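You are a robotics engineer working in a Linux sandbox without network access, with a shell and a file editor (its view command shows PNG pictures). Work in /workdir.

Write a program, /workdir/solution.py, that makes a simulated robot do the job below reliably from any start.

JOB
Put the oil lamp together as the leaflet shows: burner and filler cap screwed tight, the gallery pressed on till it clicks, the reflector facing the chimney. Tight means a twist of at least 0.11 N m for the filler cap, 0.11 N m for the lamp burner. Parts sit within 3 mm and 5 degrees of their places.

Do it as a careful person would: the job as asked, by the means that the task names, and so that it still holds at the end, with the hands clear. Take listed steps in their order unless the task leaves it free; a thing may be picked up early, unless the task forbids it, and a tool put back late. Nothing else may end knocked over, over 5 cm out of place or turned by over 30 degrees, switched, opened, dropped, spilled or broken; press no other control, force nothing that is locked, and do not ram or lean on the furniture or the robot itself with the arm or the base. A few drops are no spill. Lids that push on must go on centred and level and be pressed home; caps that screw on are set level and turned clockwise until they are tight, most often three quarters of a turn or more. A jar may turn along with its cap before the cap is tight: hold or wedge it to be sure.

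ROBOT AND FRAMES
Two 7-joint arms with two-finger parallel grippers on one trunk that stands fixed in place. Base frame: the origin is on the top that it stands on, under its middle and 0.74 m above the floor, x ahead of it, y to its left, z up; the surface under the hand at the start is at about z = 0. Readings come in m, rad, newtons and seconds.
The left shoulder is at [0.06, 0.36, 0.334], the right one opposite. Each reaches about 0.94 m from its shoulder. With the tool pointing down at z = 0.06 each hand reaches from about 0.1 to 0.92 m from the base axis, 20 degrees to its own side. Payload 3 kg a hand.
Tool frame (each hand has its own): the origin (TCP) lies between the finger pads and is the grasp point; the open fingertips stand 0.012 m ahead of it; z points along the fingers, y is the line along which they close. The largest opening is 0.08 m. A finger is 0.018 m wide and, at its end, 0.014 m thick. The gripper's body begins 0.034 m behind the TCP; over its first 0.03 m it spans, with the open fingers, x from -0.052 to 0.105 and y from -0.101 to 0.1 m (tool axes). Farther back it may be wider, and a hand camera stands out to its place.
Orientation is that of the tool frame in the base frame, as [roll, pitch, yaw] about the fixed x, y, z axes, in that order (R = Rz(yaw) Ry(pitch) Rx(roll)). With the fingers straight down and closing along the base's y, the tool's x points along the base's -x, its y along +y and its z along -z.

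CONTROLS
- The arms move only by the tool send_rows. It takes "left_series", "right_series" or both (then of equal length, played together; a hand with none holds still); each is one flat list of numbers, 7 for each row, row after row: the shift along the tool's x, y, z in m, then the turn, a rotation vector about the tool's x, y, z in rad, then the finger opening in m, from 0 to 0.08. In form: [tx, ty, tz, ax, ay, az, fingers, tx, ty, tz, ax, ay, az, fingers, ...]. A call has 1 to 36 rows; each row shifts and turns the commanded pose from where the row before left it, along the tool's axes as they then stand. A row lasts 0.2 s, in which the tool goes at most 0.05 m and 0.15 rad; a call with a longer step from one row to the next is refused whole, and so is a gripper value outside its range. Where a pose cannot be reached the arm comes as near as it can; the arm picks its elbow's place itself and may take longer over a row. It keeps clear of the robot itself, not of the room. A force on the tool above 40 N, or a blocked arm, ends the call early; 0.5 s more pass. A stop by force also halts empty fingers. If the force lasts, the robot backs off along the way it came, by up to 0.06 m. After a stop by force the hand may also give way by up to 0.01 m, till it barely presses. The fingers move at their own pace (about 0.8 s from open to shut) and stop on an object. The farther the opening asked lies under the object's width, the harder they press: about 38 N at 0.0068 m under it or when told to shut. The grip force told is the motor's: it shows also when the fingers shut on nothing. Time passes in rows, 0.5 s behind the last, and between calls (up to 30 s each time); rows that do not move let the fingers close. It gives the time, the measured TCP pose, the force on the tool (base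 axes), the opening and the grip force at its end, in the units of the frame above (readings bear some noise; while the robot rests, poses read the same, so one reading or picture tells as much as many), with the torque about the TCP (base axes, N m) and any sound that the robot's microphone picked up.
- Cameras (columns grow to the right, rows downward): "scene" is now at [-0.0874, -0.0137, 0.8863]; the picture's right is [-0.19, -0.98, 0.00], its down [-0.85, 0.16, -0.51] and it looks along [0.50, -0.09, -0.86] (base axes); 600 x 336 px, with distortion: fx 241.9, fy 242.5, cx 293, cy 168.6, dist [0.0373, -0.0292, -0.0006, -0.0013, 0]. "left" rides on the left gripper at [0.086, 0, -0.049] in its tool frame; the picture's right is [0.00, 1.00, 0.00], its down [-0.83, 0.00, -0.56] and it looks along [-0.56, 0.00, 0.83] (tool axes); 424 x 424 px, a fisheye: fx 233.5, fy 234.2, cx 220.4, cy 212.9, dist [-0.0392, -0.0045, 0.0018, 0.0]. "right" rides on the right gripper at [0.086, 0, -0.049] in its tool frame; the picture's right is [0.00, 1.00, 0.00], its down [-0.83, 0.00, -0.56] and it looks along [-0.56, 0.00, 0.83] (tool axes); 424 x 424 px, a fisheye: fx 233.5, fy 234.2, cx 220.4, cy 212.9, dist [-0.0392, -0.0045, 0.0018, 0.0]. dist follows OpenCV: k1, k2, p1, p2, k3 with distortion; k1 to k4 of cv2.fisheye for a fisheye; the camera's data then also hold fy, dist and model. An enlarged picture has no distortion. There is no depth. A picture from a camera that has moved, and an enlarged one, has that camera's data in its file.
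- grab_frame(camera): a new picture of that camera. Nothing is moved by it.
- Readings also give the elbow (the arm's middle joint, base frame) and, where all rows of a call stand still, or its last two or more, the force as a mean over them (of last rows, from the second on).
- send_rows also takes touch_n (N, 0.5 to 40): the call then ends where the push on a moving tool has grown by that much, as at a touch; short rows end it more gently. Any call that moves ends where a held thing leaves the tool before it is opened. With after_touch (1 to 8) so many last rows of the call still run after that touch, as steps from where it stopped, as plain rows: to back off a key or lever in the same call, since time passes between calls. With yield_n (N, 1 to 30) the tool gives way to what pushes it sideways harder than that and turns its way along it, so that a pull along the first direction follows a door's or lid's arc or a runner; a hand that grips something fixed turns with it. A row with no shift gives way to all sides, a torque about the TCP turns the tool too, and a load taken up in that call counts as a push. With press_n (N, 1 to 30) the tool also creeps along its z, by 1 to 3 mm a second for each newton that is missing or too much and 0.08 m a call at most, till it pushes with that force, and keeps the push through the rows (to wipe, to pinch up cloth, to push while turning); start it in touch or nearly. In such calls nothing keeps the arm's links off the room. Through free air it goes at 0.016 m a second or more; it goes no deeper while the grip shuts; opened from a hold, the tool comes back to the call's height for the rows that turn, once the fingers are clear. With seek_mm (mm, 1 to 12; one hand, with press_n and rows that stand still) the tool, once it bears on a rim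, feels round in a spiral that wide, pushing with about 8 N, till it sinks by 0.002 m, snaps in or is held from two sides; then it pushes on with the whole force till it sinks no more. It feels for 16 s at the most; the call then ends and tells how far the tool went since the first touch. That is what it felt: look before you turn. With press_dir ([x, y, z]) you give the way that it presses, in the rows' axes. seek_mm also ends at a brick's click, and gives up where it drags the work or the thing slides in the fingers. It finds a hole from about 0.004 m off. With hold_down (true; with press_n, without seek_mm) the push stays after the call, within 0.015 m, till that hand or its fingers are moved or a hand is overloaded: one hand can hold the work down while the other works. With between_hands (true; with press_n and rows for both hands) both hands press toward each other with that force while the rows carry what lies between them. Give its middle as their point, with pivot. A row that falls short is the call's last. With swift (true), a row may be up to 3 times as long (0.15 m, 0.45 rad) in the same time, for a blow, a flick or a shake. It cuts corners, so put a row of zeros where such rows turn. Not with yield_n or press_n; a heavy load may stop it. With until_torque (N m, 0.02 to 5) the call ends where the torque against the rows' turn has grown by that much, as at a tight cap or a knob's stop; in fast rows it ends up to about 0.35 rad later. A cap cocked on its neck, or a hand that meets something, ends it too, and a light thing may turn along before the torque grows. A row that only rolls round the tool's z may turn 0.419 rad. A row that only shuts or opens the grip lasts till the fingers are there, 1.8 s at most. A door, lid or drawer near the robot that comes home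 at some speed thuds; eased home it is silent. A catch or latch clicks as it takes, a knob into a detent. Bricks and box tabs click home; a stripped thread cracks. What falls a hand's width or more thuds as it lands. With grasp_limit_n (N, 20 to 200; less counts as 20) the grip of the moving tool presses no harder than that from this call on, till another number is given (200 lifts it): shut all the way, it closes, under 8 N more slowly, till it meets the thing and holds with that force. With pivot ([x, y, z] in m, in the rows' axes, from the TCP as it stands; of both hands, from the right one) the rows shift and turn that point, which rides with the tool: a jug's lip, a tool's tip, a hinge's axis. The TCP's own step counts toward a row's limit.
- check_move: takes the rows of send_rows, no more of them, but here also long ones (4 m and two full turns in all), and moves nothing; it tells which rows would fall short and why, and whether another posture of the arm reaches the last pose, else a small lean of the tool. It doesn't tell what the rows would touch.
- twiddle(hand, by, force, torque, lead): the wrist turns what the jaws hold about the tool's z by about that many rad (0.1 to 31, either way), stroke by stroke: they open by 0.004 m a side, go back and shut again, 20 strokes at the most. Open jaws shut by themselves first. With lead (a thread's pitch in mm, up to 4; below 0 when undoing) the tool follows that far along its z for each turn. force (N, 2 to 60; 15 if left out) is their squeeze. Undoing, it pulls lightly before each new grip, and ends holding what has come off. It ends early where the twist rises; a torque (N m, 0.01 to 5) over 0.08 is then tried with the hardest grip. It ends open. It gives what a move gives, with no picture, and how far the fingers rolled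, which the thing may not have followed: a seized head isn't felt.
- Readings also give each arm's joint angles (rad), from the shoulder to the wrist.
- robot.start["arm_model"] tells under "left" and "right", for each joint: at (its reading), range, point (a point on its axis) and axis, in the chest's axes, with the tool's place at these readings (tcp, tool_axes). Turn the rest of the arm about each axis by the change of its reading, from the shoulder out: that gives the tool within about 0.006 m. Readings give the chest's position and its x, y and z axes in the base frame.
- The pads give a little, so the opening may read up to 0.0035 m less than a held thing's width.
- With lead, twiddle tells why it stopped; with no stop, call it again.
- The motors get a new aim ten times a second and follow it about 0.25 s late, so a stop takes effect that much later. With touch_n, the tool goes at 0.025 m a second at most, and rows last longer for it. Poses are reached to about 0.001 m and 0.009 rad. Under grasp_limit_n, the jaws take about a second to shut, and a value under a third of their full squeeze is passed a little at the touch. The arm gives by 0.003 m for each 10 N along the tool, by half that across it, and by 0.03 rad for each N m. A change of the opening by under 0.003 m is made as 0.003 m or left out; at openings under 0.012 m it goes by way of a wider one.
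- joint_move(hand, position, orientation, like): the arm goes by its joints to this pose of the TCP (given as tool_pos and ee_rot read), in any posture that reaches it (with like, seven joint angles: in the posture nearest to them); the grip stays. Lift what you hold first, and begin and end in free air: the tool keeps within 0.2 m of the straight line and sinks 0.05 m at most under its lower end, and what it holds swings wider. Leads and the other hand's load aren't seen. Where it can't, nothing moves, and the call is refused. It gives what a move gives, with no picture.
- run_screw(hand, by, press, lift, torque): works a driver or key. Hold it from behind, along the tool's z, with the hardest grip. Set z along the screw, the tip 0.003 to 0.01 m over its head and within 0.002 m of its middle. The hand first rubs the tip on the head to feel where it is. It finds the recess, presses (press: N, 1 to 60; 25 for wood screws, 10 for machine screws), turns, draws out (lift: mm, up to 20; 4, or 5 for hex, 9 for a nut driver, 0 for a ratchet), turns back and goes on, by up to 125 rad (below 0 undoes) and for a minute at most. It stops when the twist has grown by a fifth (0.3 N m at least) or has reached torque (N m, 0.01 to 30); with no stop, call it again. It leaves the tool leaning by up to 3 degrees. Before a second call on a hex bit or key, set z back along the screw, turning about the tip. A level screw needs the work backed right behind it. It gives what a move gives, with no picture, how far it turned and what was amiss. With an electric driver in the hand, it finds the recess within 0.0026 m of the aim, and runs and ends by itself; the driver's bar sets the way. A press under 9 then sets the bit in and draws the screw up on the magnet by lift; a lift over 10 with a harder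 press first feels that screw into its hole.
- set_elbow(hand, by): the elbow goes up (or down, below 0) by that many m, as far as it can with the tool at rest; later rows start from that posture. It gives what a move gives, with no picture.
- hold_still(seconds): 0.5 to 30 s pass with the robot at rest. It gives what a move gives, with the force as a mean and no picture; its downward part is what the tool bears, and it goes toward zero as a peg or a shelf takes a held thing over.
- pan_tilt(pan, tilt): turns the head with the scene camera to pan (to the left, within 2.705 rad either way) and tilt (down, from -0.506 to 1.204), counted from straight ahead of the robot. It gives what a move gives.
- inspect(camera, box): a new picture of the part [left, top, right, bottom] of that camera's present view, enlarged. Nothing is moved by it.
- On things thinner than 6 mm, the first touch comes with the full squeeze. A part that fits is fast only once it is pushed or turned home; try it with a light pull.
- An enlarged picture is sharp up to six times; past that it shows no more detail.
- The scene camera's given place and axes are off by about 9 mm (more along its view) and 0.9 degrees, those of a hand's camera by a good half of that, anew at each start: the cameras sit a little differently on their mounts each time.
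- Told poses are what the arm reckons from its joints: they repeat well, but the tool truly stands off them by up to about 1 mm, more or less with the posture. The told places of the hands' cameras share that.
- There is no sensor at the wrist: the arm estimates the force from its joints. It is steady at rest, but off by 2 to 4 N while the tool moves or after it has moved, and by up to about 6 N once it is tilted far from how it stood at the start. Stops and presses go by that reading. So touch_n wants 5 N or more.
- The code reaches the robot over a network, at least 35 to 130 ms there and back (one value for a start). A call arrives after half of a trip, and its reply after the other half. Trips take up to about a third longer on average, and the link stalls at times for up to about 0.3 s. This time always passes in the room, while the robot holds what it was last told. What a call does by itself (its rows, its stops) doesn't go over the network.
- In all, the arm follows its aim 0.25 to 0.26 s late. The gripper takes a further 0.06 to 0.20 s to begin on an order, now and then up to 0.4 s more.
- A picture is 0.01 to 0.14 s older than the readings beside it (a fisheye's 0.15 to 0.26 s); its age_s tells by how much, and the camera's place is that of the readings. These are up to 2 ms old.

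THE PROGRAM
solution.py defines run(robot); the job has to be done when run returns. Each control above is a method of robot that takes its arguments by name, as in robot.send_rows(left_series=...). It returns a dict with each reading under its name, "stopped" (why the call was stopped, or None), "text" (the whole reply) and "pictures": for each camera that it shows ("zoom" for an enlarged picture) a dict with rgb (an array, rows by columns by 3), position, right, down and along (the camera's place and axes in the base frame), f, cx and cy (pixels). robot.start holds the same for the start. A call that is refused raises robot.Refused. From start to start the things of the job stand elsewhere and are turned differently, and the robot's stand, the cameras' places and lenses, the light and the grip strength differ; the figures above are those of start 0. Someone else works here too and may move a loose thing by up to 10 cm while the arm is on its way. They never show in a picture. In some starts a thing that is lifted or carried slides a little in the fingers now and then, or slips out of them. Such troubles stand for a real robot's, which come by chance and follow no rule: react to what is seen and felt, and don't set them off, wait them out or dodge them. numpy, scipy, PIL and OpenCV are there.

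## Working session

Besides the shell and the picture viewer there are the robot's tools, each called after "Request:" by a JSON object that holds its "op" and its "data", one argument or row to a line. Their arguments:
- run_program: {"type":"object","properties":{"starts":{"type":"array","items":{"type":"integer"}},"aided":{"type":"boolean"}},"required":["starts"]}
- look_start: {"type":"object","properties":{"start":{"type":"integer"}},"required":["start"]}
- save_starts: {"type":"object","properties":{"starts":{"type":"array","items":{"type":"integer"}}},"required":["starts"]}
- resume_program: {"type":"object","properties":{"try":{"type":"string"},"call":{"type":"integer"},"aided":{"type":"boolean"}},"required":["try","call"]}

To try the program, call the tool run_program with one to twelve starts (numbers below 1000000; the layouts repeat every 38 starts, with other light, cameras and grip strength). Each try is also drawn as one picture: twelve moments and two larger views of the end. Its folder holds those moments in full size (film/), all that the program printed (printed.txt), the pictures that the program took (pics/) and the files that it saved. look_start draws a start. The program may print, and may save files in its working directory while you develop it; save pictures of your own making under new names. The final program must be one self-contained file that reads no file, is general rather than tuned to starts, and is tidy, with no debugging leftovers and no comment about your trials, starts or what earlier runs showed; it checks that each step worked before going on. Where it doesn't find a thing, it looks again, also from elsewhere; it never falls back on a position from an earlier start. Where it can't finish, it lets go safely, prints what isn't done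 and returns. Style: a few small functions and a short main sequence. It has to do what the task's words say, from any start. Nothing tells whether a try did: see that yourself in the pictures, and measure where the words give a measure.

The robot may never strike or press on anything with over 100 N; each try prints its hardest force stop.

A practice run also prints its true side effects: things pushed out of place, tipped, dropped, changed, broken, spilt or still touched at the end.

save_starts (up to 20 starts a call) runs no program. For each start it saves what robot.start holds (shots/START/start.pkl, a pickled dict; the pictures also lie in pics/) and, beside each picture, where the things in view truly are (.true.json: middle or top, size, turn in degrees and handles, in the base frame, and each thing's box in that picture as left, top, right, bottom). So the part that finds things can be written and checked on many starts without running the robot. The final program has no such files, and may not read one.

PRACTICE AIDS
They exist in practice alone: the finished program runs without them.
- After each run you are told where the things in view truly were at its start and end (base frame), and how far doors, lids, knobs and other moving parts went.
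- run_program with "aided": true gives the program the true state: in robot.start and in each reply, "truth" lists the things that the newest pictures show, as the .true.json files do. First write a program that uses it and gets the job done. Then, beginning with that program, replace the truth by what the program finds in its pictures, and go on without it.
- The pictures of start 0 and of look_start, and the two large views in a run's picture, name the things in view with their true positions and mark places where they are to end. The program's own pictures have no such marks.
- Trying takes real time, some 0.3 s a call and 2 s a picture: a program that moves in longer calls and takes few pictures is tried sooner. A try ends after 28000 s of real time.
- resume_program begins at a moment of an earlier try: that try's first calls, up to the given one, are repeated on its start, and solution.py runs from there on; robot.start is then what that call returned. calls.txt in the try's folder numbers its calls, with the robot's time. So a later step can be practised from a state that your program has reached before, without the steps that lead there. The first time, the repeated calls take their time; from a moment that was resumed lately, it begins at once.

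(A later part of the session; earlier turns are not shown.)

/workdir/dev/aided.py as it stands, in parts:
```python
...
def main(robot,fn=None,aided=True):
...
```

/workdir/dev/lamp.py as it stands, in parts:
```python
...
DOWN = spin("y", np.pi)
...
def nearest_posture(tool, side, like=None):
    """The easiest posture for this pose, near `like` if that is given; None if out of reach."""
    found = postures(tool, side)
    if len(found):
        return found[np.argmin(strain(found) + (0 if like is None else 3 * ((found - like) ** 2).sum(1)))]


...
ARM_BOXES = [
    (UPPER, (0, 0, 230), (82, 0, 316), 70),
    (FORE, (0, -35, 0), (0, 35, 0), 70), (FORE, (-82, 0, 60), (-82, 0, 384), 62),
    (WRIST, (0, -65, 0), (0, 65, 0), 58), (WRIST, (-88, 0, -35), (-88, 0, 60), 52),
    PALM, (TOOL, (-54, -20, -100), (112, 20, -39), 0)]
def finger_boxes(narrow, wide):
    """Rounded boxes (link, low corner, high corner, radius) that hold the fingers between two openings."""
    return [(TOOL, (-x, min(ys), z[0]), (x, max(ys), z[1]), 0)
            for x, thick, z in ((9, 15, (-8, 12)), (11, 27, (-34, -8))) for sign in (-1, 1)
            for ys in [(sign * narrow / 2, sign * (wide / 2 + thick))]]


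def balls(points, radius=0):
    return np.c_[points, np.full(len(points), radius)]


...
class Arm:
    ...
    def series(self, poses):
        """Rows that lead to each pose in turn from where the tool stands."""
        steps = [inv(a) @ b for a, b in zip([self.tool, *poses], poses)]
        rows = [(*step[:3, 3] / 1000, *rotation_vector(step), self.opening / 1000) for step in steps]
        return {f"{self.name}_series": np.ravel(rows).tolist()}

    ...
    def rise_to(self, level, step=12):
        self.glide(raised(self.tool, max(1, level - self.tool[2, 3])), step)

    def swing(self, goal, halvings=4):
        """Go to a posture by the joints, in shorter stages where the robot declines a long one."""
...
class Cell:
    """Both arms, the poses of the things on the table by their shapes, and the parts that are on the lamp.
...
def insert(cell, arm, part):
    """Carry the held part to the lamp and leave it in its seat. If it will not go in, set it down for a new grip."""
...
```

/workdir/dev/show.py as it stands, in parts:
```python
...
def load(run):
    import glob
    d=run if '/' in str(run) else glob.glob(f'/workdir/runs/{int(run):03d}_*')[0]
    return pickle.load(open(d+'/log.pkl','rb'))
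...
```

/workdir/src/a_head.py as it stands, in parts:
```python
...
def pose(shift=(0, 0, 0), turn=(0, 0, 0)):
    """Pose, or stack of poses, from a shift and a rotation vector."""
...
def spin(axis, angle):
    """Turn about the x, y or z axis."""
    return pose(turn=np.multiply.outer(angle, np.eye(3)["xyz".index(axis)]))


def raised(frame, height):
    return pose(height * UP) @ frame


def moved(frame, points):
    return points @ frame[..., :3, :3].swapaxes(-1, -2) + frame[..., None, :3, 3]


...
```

View /workdir/pics/a.png

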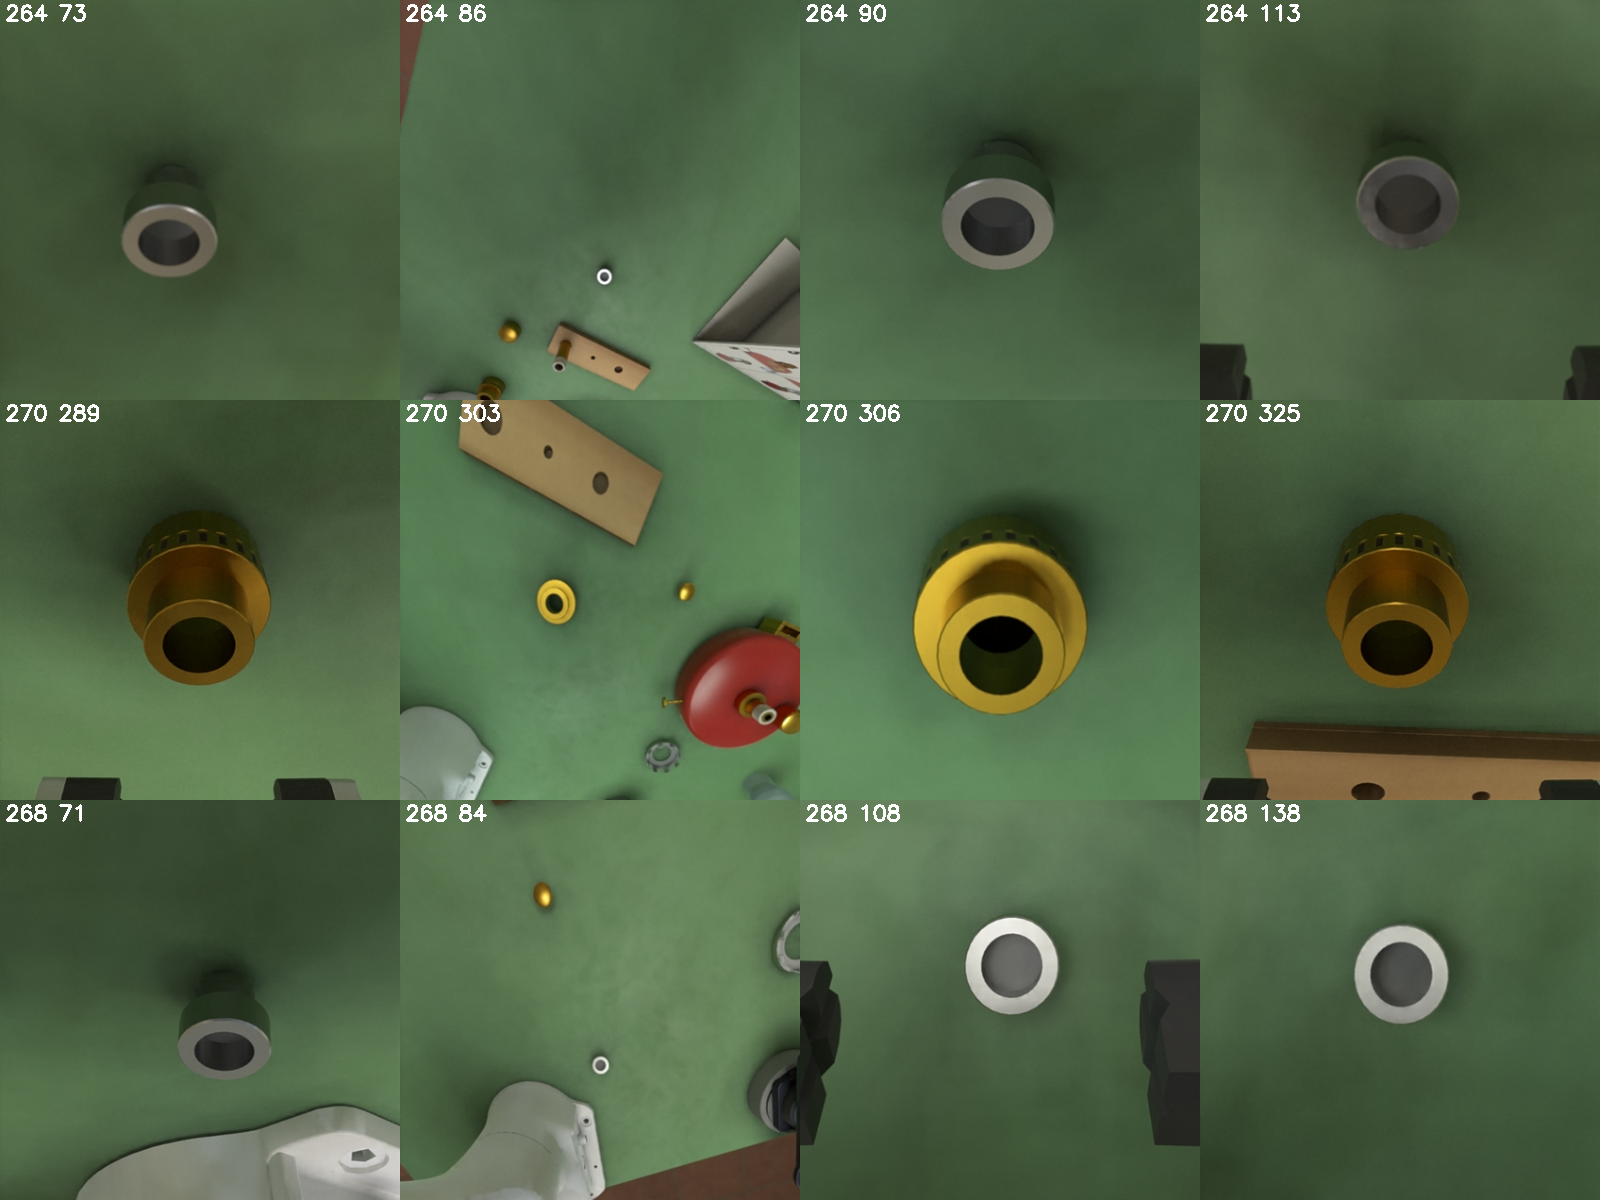

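```bash
cd /workdir; cat > solution.py <<'EOF'
def run(robot):
    print(robot.start.get("stopped")); print(robot.start["text"][:1500])
EOF
```

```text
(no output)
```

Request:
{"op": "resume_program", "data": {
  "try": "043_start268",
  "call": 60
}}

```text
start 268: the program ran to its end; ended at 114 s after 0 calls; force stops 0; side effects: none; picture: runs/044_start268/film.png
truly, at the start (base frame, m): oil lamp font middle [0.355, -0.108, 0.056], turned -160.0 degrees; filler sieve middle [0.118, 0.233, 0.011], turned 61.0 degrees; round wick middle [0.39, 0.223, 0.045], turned -99.0 degrees; flame spreader middle [0.289, 0.234, 0.014], turned 97.0 degrees; glass chimney middle [0.299, -0.356, 0.075], turned -107.0 degrees; lamp reflector middle [0.425, -0.286, 0.097], turned -99.0 degrees; filler cap middle [0.602, 0.159, 0.013], turned 115.0 degrees; lamp burner middle [0.479, 0.114, 0.022], turned -92.0 degrees; chimney gallery middle [0.164, -0.018, 0.013], turned 63.0 degrees; slotted block middle [0.428, -0.287, 0.018], turned -99.0 degrees; lamp leaflet middle [0.665, -0.099, 0.133], turned -87.0 degrees; lamp parts rack middle [0.38, 0.154, 0.008], turned -99.0 degrees
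truly, at the end (base frame, m): oil lamp font middle [0.355, -0.108, 0.056], turned -160.0 degrees; filler sieve middle [0.118, 0.233, 0.011], turned 61.0 degrees; round wick middle [0.39, 0.223, 0.045], turned -99.0 degrees; flame spreader middle [0.289, 0.234, 0.014], turned 97.0 degrees; lamp reflector middle [0.425, -0.286, 0.097], turned -99.0 degrees; filler cap middle [0.602, 0.159, 0.013], turned 115.0 degrees; lamp burner middle [0.479, 0.114, 0.022], turned -92.0 degrees; lamp parts rack middle [0.38, 0.154, 0.008], turned -99.0 degrees
None
clock: 114.3
left_tool_pos: [0.1467, 0.5843, 0.7889]
left_ee_rot: [-3.11, -0.155, -2.147]
left_wrist_force: [2.6, 0.3, 1.2]
left_ft_torque: [0.01, 0.28, 0.03]
left_width: 0.08
left_grasp_force: 0.0
left_joint angles: [-1.175, -0.251, -0.016, 0.953, -0.005, 2.599, -0.195]
left_elbow: [0.0589, 0.362, 0.6611]
right_tool_pos: [0.1191, 0.2324, 0.0543]
right_ee_rot: [3.138, 0.302, -1.183]
right_wrist_force: [3.1, 0.6, 1.5]
right_ft_torque: [-0.13, 0.39, -0.07]
right_width: 0.0442
right_grasp_force: 0.1
right_joint angles: [1.936, 0.625, -0.41, 2.096, 1.133, 0.37, -1.382]
right_elbow: [0.0031, -0.1181, 0.5459]
right hand out of reach, approached as far as the arm can: row 1 (row 1: the arm would meet the robot's body; short by 0.004 m and 0.0 rad)
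right joints allow a turn about the tool's z of: [0.0, 0.0]
chest position: [0.0002, 0.0001, 0.334]
chest axes: [[1.0, 0.0, 0.0], [0.0, 1.0, 0.0], [0.0, 0.0, 1.0]]
head pan, tilt: [0.0, 1.152]
```

Request:
{"op": "resume_program", "data": {
  "try": "043_start264",
  "call": 61
}}

```text
start 264: the program ran to its end; ended at 106 s after 0 calls; force stops 0; side effects: none; picture: runs/045_start264/film.png
truly, at the start (base frame, m): oil lamp font middle [0.196, 0.099, 0.056], turned 106.0 degrees; filler sieve middle [0.503, 0.316, 0.011], turned 53.0 degrees; round wick middle [0.367, 0.294, 0.045], turned -79.0 degrees; flame spreader middle [0.319, -0.144, 0.014], turned -102.0 degrees; glass chimney middle [0.252, -0.366, 0.075], turned -164.0 degrees; lamp reflector middle [0.315, -0.229, 0.097], turned -65.0 degrees; filler cap middle [0.325, 0.382, 0.013], turned 158.0 degrees; lamp burner middle [0.182, 0.352, 0.022], turned 8.0 degrees; chimney gallery middle [0.284, -0.067, 0.013], turned -33.0 degrees; lamp leaflet middle [0.645, -0.072, 0.133], turned -81.0 degrees; lamp parts rack middle [0.38, 0.226, 0.008], turned -79.0 degrees; slotted block middle [0.318, -0.228, 0.018], turned -65.0 degrees
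truly, at the end (base frame, m): oil lamp font middle [0.196, 0.099, 0.056], turned 106.0 degrees; filler sieve middle [0.503, 0.316, 0.011], turned 53.0 degrees; round wick middle [0.367, 0.294, 0.045], turned -79.0 degrees; filler cap middle [0.325, 0.382, 0.013], turned 158.0 degrees; lamp burner middle [0.182, 0.352, 0.022], turned 8.0 degrees; lamp parts rack middle [0.38, 0.226, 0.008], turned -79.0 degrees; lamp leaflet middle [0.645, -0.072, 0.133], turned -81.0 degrees
None
clock: 105.6
left_tool_pos: [0.1469, 0.584, 0.7893]
left_ee_rot: [-3.11, -0.153, -2.149]
left_wrist_force: [-0.9, 0.9, -0.9]
left_ft_torque: [0.01, -0.03, 0.13]
left_width: 0.08
left_grasp_force: 0.0
left_joint angles: [-1.161, -0.251, -0.024, 0.953, -0.007, 2.597, -0.194]
left_elbow: [0.0589, 0.362, 0.661]
right_tool_pos: [0.498, 0.3134, 0.0552]
right_ee_rot: [-3.137, -0.002, -2.223]
right_wrist_force: [0.4, -0.6, 0.1]
right_ft_torque: [0.16, 0.09, 0.04]
right_width: 0.0441
right_grasp_force: 0.2
right_joint angles: [0.984, 1.393, 0.037, 0.51, -0.044, 1.243, 0.087]
right_elbow: [0.2381, -0.0871, 0.3091]
right hand out of reach, approached as far as the arm can: row 4 (row 4: the arm is stretched; short by 0.005 m and 0.0 rad)
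right joints allow a turn about the tool's z of: [2.094, -3.84]
chest position: [0.0, -0.0001, 0.3341]
chest axes: [[1.0, 0.0, 0.0], [0.0, 1.0, 0.0], [0.0, 0.0, 1.0]]
head pan, tilt: [0.002, 1.148]
```

```bash
cd /workdir; cat > dev/x7.py <<'EOF'
"""practice only: which poses does the robot accept near its base"""
import sys; sys.path.insert(0,'/workdir/dev')
import aided; from aided import *
def body(robot):
    robot._r.start={**robot._r.start,'pictures':pickle.load(open('/workdir/shots/0/start.pkl','rb'))['pictures']}
    robot.start=robot._r.start
    c=Cell(robot); arm=c.arms[1]; arm.rise_to(250); arm.swing(nearest_posture(pose((300,150,200))@DOWN@spin('z',np.pi),-1))
    res=[]
    for phi in (-90,-65,-33,0):
      for lean,f,z,a in ((0,np.pi,25,0),(.3,np.pi,25,0),(.3,np.pi,25,.5),(.3,np.pi,25,-.5),(.3,np.pi,60,0),(0,np.pi,140,0),(.45,np.pi,25,0),(.8,0,25,0),(0,np.pi/2,25,0)):
        lo,hi=100,260; p=np.radians(phi)
        mk=lambda d: pose((60+d*np.cos(p),360+d*np.sin(p),z))@spin('z',p+a)@spin('y',lean)@DOWN@spin('z',f)
        for _ in range(6):
            d=(lo+hi)/2; t=robot.check_move(**arm.series([mk(d)]))['text']
            if 'no clear posture' in t: lo=d
            else: hi=d
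        res.append((phi,lean,f,z,a,hi,mk(hi))); print(res[-1][:6])
    pickle.dump(res,open('res.pkl','wb'))
def run(robot): aided.main(robot,body,aided=False)
EOF
cp dev/x7.py solution.py
```

```text
(no output)
```

Request:
{"op": "resume_program", "data": {
  "try": "043_start268",
  "call": 60,
  "aided": true
}}

```text
start 268: the program ran to its end; ended at 129 s after 218 calls; force stops 0; side effects: none; picture: runs/046_start268/film.png
truly, at the start (base frame, m): oil lamp font middle [0.355, -0.108, 0.056], turned -160.0 degrees; filler sieve middle [0.118, 0.233, 0.011], turned 61.0 degrees; round wick middle [0.39, 0.223, 0.045], turned -99.0 degrees; flame spreader middle [0.289, 0.234, 0.014], turned 97.0 degrees; glass chimney middle [0.299, -0.356, 0.075], turned -107.0 degrees; lamp reflector middle [0.425, -0.286, 0.097], turned -99.0 degrees; filler cap middle [0.602, 0.159, 0.013], turned 115.0 degrees; lamp burner middle [0.479, 0.114, 0.022], turned -92.0 degrees; chimney gallery middle [0.164, -0.018, 0.013], turned 63.0 degrees; slotted block middle [0.428, -0.287, 0.018], turned -99.0 degrees; lamp leaflet middle [0.665, -0.099, 0.133], turned -87.0 degrees; lamp parts rack middle [0.38, 0.154, 0.008], turned -99.0 degrees
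truly, at the end (base frame, m): oil lamp font middle [0.355, -0.108, 0.056], turned -160.0 degrees; filler sieve middle [0.118, 0.233, 0.011], turned 61.0 degrees; round wick middle [0.39, 0.223, 0.045], turned -99.0 degrees; flame spreader middle [0.289, 0.234, 0.014], turned 97.0 degrees; glass chimney middle [0.299, -0.356, 0.075], turned -107.0 degrees; lamp reflector middle [0.425, -0.286, 0.097], turned -99.0 degrees; filler cap middle [0.602, 0.159, 0.013], turned 115.0 degrees; lamp burner middle [0.479, 0.114, 0.022], turned -92.0 degrees; chimney gallery middle [0.164, -0.018, 0.013], turned 63.0 degrees; lamp parts rack middle [0.38, 0.154, 0.008], turned -99.0 degrees
real 106 cpu 1 calls 218
```

```bash
cd /workdir/dev; cat > /tmp/k.py <<'EOF'
import aided,pickle
from aided import *
res=pickle.load(open('/workdir/runs/046_start268/res.pkl','rb'))
col=balls(np.linspace((60,360,0),(60,360,334),100))
def g(T,boxes):
    out=[]
    for link,lo,hi,r in boxes:
        loc=moved(inv(T),col[:,:3]); mid=np.add(lo,hi)/2; half=np.subtract(hi,lo)/2
        d=norm(np.maximum(abs(loc-mid)-half,0),axis=1); out.append((round(d.min()),round(col[d.argmin(),2])))
    return out
for r in res: print(np.round(r[:6],2),g(r[6],ARM_BOXES[-2:]+finger_boxes(80,80)[2:]))
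T=pose((119.1,232.4,52),Rotation.from_euler('xyz',[3.138,.302,-1.183]).as_rotvec()); print(g(T,ARM_BOXES[-2:]),g(raised(T,-28),ARM_BOXES[-2:]))
EOF
PYTHONPATH=.:$PYTHONPATH python3 /tmp/k.py
```

```text
[-90.     0.     3.14  25.     0.   155.  ] [(123, 61), (101, 64), (149, 34), (149, 34)]
[-90.     0.3    3.14  25.     0.   140.  ] [(119, 67), (100, 78), (138, 37), (138, 37)]
[-90.     0.3    3.14  25.     0.5  142.5 ] [(105, 67), (98, 78), (117, 37), (159, 37)]
[-90.     0.3    3.14  25.    -0.5  145.  ] [(107, 67), (100, 78), (162, 37), (119, 37)]
[-90.     0.3    3.14  60.     0.   140.  ] [(119, 101), (100, 115), (138, 71), (138, 71)]
[-90.     0.     3.14 140.     0.   132.5 ] [(100, 233), (78, 233), (128, 148), (128, 148)]
[-90.     0.45   3.14  25.     0.   130.  ] [(116, 71), (98, 84), (130, 37), (130, 37)]
[-90.    0.8   0.   25.    0.  135. ] [(137, 71), (85, 132), (139, 37), (139, 37)]
[-90.     0.     1.57  25.     0.   202.5 ] [(102, 61), (183, 64), (136, 34), (242, 34)]
[-65.     0.     3.14  25.     0.   155.  ] [(123, 61), (101, 64), (149, 34), (149, 34)]
[-65.     0.3    3.14  25.     0.   140.  ] [(119, 67), (100, 78), (138, 37), (138, 37)]
[-65.     0.3    3.14  25.     0.5  142.5 ] [(105, 67), (98, 78), (117, 37), (159, 37)]
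[-65.     0.3    3.14  25.    -0.5  142.5 ] [(105, 67), (98, 78), (159, 37), (117, 37)]
[-65.     0.3    3.14  60.     0.   140.  ] [(119, 101), (100, 115), (138, 71), (138, 71)]
[-65.     0.     3.14 140.     0.   167.5 ] [(136, 233), (114, 233), (162, 148), (162, 148)]
[-65.     0.45   3.14  25.     0.   132.5 ] [(118, 71), (101, 84), (132, 37), (132, 37)]
[-65.    0.8   0.   25.    0.  135. ] [(137, 71), (85, 132), (139, 37), (139, 37)]
[-65.     0.     1.57  25.     0.   205.  ] [(104, 61), (185, 64), (138, 34), (245, 34)]
[-33.     0.     3.14  25.     0.   162.5 ] [(130, 118), (108, 118), (157, 34), (157, 34)]
[-33.     0.3    3.14  25.     0.   140.  ] [(119, 67), (100, 78), (138, 37), (138, 37)]
[-33.     0.3    3.14  25.     0.5  145.  ] [(107, 67), (100, 78), (119, 37), (162, 37)]
[-33.     0.3    3.14  25.    -0.5  145.  ] [(107, 67), (100, 78), (162, 37), (119, 37)]
[-33.     0.3    3.14  60.     0.   140.  ] [(119, 101), (100, 115), (138, 71), (138, 71)]
[-33.     0.     3.14 140.     0.   195.  ] [(163, 175), (141, 182), (188, 148), (188, 148)]
[-33.     0.45   3.14  25.     0.   132.5 ] [(118, 71), (101, 84), (132, 37), (132, 37)]
[-33.    0.8   0.   25.    0.  137.5] [(140, 71), (87, 132), (141, 37), (141, 37)]
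[-33.     0.     1.57  25.     0.   205.  ] [(104, 118), (185, 118), (138, 34), (245, 34)]
[  0.     0.     3.14  25.     0.   157.5 ] [(126, 61), (104, 64), (152, 34), (152, 34)]
[  0.     0.3    3.14  25.     0.   140.  ] [(119, 67), (100, 78), (138, 37), (138, 37)]
[  0.     0.3    3.14  25.     0.5  170.  ] [(129, 67), (125, 78), (142, 37), (186, 37)]
[  0.     0.3    3.14  25.    -0.5  142.5 ] [(105, 67), (98, 78), (159, 37), (117, 37)]
[  0.     0.3    3.14  60.     0.   157.5 ] [(137, 101), (117, 115), (155, 71), (155, 71)]
[  0.     0.     3.14 140.     0.   257.5 ] [(226, 175), (204, 182), (250, 148), (250, 148)]
[  0.     0.45   3.14  25.     0.   130.  ] [(116, 71), (98, 84), (130, 37), (130, 37)]
[  0.    0.8   0.   25.    0.  260. ] [(262, 71), (210, 132), (261, 37), (261, 37)]
[  0.     0.     1.57  25.     0.   205.  ] [(104, 61), (185, 64), (138, 34), (245, 34)]
[(120, 94), (101, 105)] [(120, 67), (101, 78)]
```

```bash
cd /workdir; cat src/c_fit.py
```

```text
# ---------------------------------------------------------------- fitting shapes to pictures

def camera_pose(picture):
    axes = np.c_[picture["right"], picture["down"], picture["along"]]
    return pose(1000 * np.array(picture["position"]), Rotation.from_matrix(axes).as_rotvec())


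def view_of(picture, correction=np.eye(4), screens=()):
    centre = np.array([picture["cx"], picture["cy"]])
    return View(picture["rgb"], picture["f"], centre, camera_pose(picture) @ correction, screens)


class View:
    """A picture without distortion. `screens` are the (shape, pose) pairs that may hide things in it."""

    def __init__(self, rgb, focal, centre, place, screens=()):
        self.rgb, self.focal, self.centre, self.pose, self.screens = rgb, focal, centre, place, list(screens)
        self.size = np.array(rgb.shape[1::-1])

    @property
    def eye(self):
        return self.pose[:3, 3]

    def reduced(self, scale):
        """The same view with fewer pixels."""
        if scale >= 1:
            return self
        rgb = cv2.resize(self.rgb, None, fx=scale, fy=scale, interpolation=cv2.INTER_AREA)
        return View(rgb, self.focal * scale, (self.centre + 0.5) * scale - 0.5, self.pose, self.screens)

    def around(self, pixels, margin):
        """The part of the view that holds these pixels, or lies nearest to them."""
        low = (pixels.min(0) - margin).clip(0, self.size - margin).astype(int)
        high = (pixels.max(0) + margin).clip(margin).astype(int)
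        return View(self.rgb[low[1]:high[1], low[0]:high[0]], self.focal, self.centre - low, self.pose, self.screens)

    def project(self, points):
        local = (points - self.eye) @ self.pose[:3, :3]
        return self.centre + self.focal * local[..., :2] / np.maximum(local[..., 2:], 1)

    def covers(self, pixels):
        return ((pixels > 3) & (pixels < self.size - 4)).all(-1)

    def on_level(self, pixel, height):
        """The point at that height that shows at this pixel."""
        ray = self.pose[:3, :3] @ np.r_[(pixel - self.centre) / self.focal, 1]
        return self.eye + ray * (height - self.eye[2]) / ray[2]

    def pixel_size(self, points):
        return np.median((points - self.eye) @ self.pose[:3, 2]) / self.focal

    def sees(self, points, shape, place):
        """Which of these points of a placed shape are in the picture and not hidden."""
        rays = self.eye - points
        length = norm(rays, axis=1, keepdims=True)
        steps = 0.5 + np.linspace(0, 1, 100) ** 2 * np.minimum(length - 25, 280)
        samples = points[:, None] + steps[..., None] * (rays / length)[:, None]
        seen = self.covers(self.project(points))
        for screen, where in [(shape, place)] + [s for s in self.screens if s[0] is not shape]:
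            seen[seen] = ~screen.hides(moved(inv(where), samples[seen])).any(1)
        return seen

    def edges(self, shape, place, spacing=4):
        """The visible edge points of a placed shape (in its own frame) and their normals in the picture."""
        step = spacing * self.pixel_size(moved(place, shape.middle))
        points, directions = shape.edges(moved(inv(place), self.eye)[0], step)
        seen = self.sees(moved(place, points), shape, place)
        points, directions = points[seen], directions[seen]
        tangents = self.project(moved(place, points + 0.1 * directions)) - self.project(moved(place, points))
        return points, tangents[:, ::-1] * (1, -1) / (norm(tangents, axis=1, keepdims=True) + 1e-9)

    @cached_property
    def strengths(self):
        """Edge strength for each of 12 directions of the normal."""
        smooth = cv2.GaussianBlur(np.sqrt(self.rgb.astype(np.float32) + 4), (0, 0), 1.0)
        gx, gy = (cv2.Sobel(smooth, cv2.CV_32F, *order) / 8 for order in ((1, 0), (0, 1)))
        xx, xy, yy = (gx * gx).sum(2), (gx * gy).sum(2), (gy * gy).sum(2)
        across = np.sqrt(np.abs([xx * c * c + 2 * xy * c * s + yy * s * s for c, s in
                                 ((np.cos(a), np.sin(a)) for a in np.arange(12) * np.pi / 12)], dtype=np.float32))
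        return np.maximum(across - np.roll(across, 6, axis=0), 0)

    @cached_property
    def support(self):
        """From 0 to 1: how well an edge is borne out at or next to each pixel."""
        return np.array([cv2.GaussianBlur(s * s / (s * s + 0.12 ** 2), (0, 0), 1.0) for s in self.strengths])

    @staticmethod
    def direction_index(normals):
        return np.round(np.arctan2(normals[:, 1], normals[:, 0]) * 12 / np.pi).astype(int) % 12

    def score(self, points, normals, places):
        """Mean support of the edges, for each of a stack of poses."""
        pixels = self.project(moved(places, points))
        u, v = np.moveaxis(np.clip(pixels + 0.5, 0, self.size - 1).astype(int), -1, 0)
        return (self.support[self.direction_index(normals), v, u] * self.covers(pixels)).sum(-1) / max(len(points), 20)

    def match(self, shape, place, reach):
        """Pair the shape's edge points with the picture's nearest strong edges."""
        points, normals = self.edges(shape, place)
        unit = max(0.6, 0.15 / self.pixel_size(moved(place, shape.middle)))
        offsets = np.linspace(-reach, reach, 61) * unit
        probes = self.project(moved(place, points))[:, None] + offsets[:, None] * normals[:, None]
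        layers = np.broadcast_to(self.direction_index(normals)[:, None], probes.shape[:2])
        profile = map_coordinates(self.strengths, [layers, probes[..., 1], probes[..., 0]], order=1)
        profile = gaussian_filter1d(profile, 15 / (reach * unit), axis=1, mode="nearest")
        peaks = (profile[:, 1:-1] > profile[:, :-2]) & (profile[:, 1:-1] >= profile[:, 2:])
        merit = peaks * profile[:, 1:-1] * np.exp(-(offsets[1:-1] / (reach * unit)) ** 2)
        best, strength = merit.argmax(1) + 1, merit.max(1, initial=0)
        weights = strength ** 2 / (strength ** 2 + 0.1 ** 2) / unit
        return points, probes[np.arange(len(points)), best], normals * weights[:, None]

    def misfit(self, matches, place):
        points, pixels, normals = matches
        return ((self.project(moved(place, points)) - pixels) * normals).sum(1)


def robust_solve(misfits, spread, change, rounds=3):
    """Least squares that discounts stray edges; `spread` is each unknown's expected size."""
    steps = np.diag(spread)[spread > 0]
    for _ in range(rounds):
        misfit = misfits(change)
        slopes = np.array([misfits(change + 1e-3 * step) - misfit for step in steps]) * 1e3
        weighted = slopes * 0.1 / (1 + misfit ** 2)
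        pull = weighted @ misfit + change[spread > 0] / spread[spread > 0]
        change = change - np.linalg.solve(weighted @ slopes.T + np.eye(len(steps)), pull) @ steps
    return change


def search(view, shape, guess, span, pivot=None, tries=15000):
    """The best-supported pose on ever finer grids that reach `span` (shift, turn) around the guess."""
    pivot, span = guess if pivot is None else pivot, np.array(span, float)
    while True:
        points, normals = view.edges(shape, guess, 8)
        if len(points) < 10:
            return guess
        pixels = view.project(moved(nudged(guess, pivot, 1e-3 * np.eye(7, 6)), points))
        reach = 1000 * span * norm(pixels[:6] - pixels[6], axis=2).mean(1)
        step = max(2.0, (np.prod(2 * reach[reach > 0]) / tries) ** (1 / (reach > 0).sum()))
        counts = np.ceil(reach / step).astype(int)
        places = nudged(guess, pivot, np.array(list(product(*map(np.linspace, -span, span, 2 * counts + 1)))))
        coarse = view.reduced(2 / step)
        scores = np.concatenate([coarse.score(points, normals, part) for part in np.array_split(places, 10)])
        best = places[scores.argmax()]
        if step == 2:
            return best
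        guess, pivot, span = best, best @ inv(guess) @ pivot, span * np.minimum(1.5 / np.maximum(counts, 1), 0.7)


def refine(views, shape, guess, spread, pivot=None, start=None):
    """The pose near the guess whose edges lie best on the pictures' edges."""
    pivot = guess if pivot is None else pivot
    offset = np.eye(4) if start is None else inv(pivot) @ start @ inv(guess) @ pivot
    change, spread = np.r_[offset[:3, 3], rotation_vector(offset)], np.array(spread, float)
    for reach in (6, 4, 3, 2.5):
        matches = [view.match(shape, nudged(guess, pivot, change), reach) for view in views]

        def misfits(x):
            place = nudged(guess, pivot, x)
            return np.concatenate([view.misfit(m, place) for view, m in zip(views, matches)])
        change = robust_solve(misfits, spread, change)
    return nudged(guess, pivot, change)


def agreement(view, shape, place):
    """From 0 to 1: how well the picture bears out a placed shape. Glass shows fainter edges."""
    return float(view.score(*view.edges(shape, place), place)) * (1.25 if shape is CHIMNEY else 1)


def evidence(view, shape, place):
    """How much edge a placed shape explains, less what it claims in vain. Edges that fall together count once."""
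    points, normals = view.edges(shape, place)
    _, single = np.unique(view.project(moved(place, points)) // 6, axis=0, return_index=True)
    return (view.score(points[single], normals[single], place) - 0.4) * len(single)


def triangulate(views, shape, places):
    """The pose that suits all views, from the poses that fit each view alone."""
    matches = [view.match(shape, place, 2.5) for view, place in zip(views, places)]
    pivot, spread = pose(moved(places[0], shape.middle)[0]), np.array([10, 10, 10, 0.2, 0.2, 0.2])

    def misfits(x):
        return np.concatenate([view.misfit(m, nudged(places[0], pivot, x)) for view, m in zip(views, matches)])
    start = nudged(places[0], pivot, robust_solve(misfits, spread, np.zeros(6), 20))
    return refine(views, shape, start, spread / 4, pose(moved(start, shape.middle)[0]))


def calibrate(views, shape, places):
    """The camera's offset from its told place, and the shape's pose, from views around it.

    `places` are the poses that fit each view alone."""
    spread, change = np.array([6, 6, 6, 0.015, 0.015, 0.015, 15, 15, 0.3, 0, 0, 0.1]), np.zeros(12)
    anchor, told = pose((*places[0][:2, 3], 0), (0, 0, heading(places[0]))), [view.pose for view in views]

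    def misfits(x):
        for view, camera in zip(views, told):
            view.pose = camera @ pose(x[:3], x[3:6])
        return np.concatenate([view.misfit(m, anchor @ pose(x[6:9], x[9:])) for view, m in zip(views, matches)])
    for rounds in (12, 4, 4):
        matches = [view.match(shape, place, 2.5) for view, place in zip(views, places)]
        change = robust_solve(misfits, spread, change, rounds)
        misfits(change)
        places = [anchor @ pose(change[6:9], change[9:])] * len(views)
    return pose(change[:3], change[3:6]), places[0]
```

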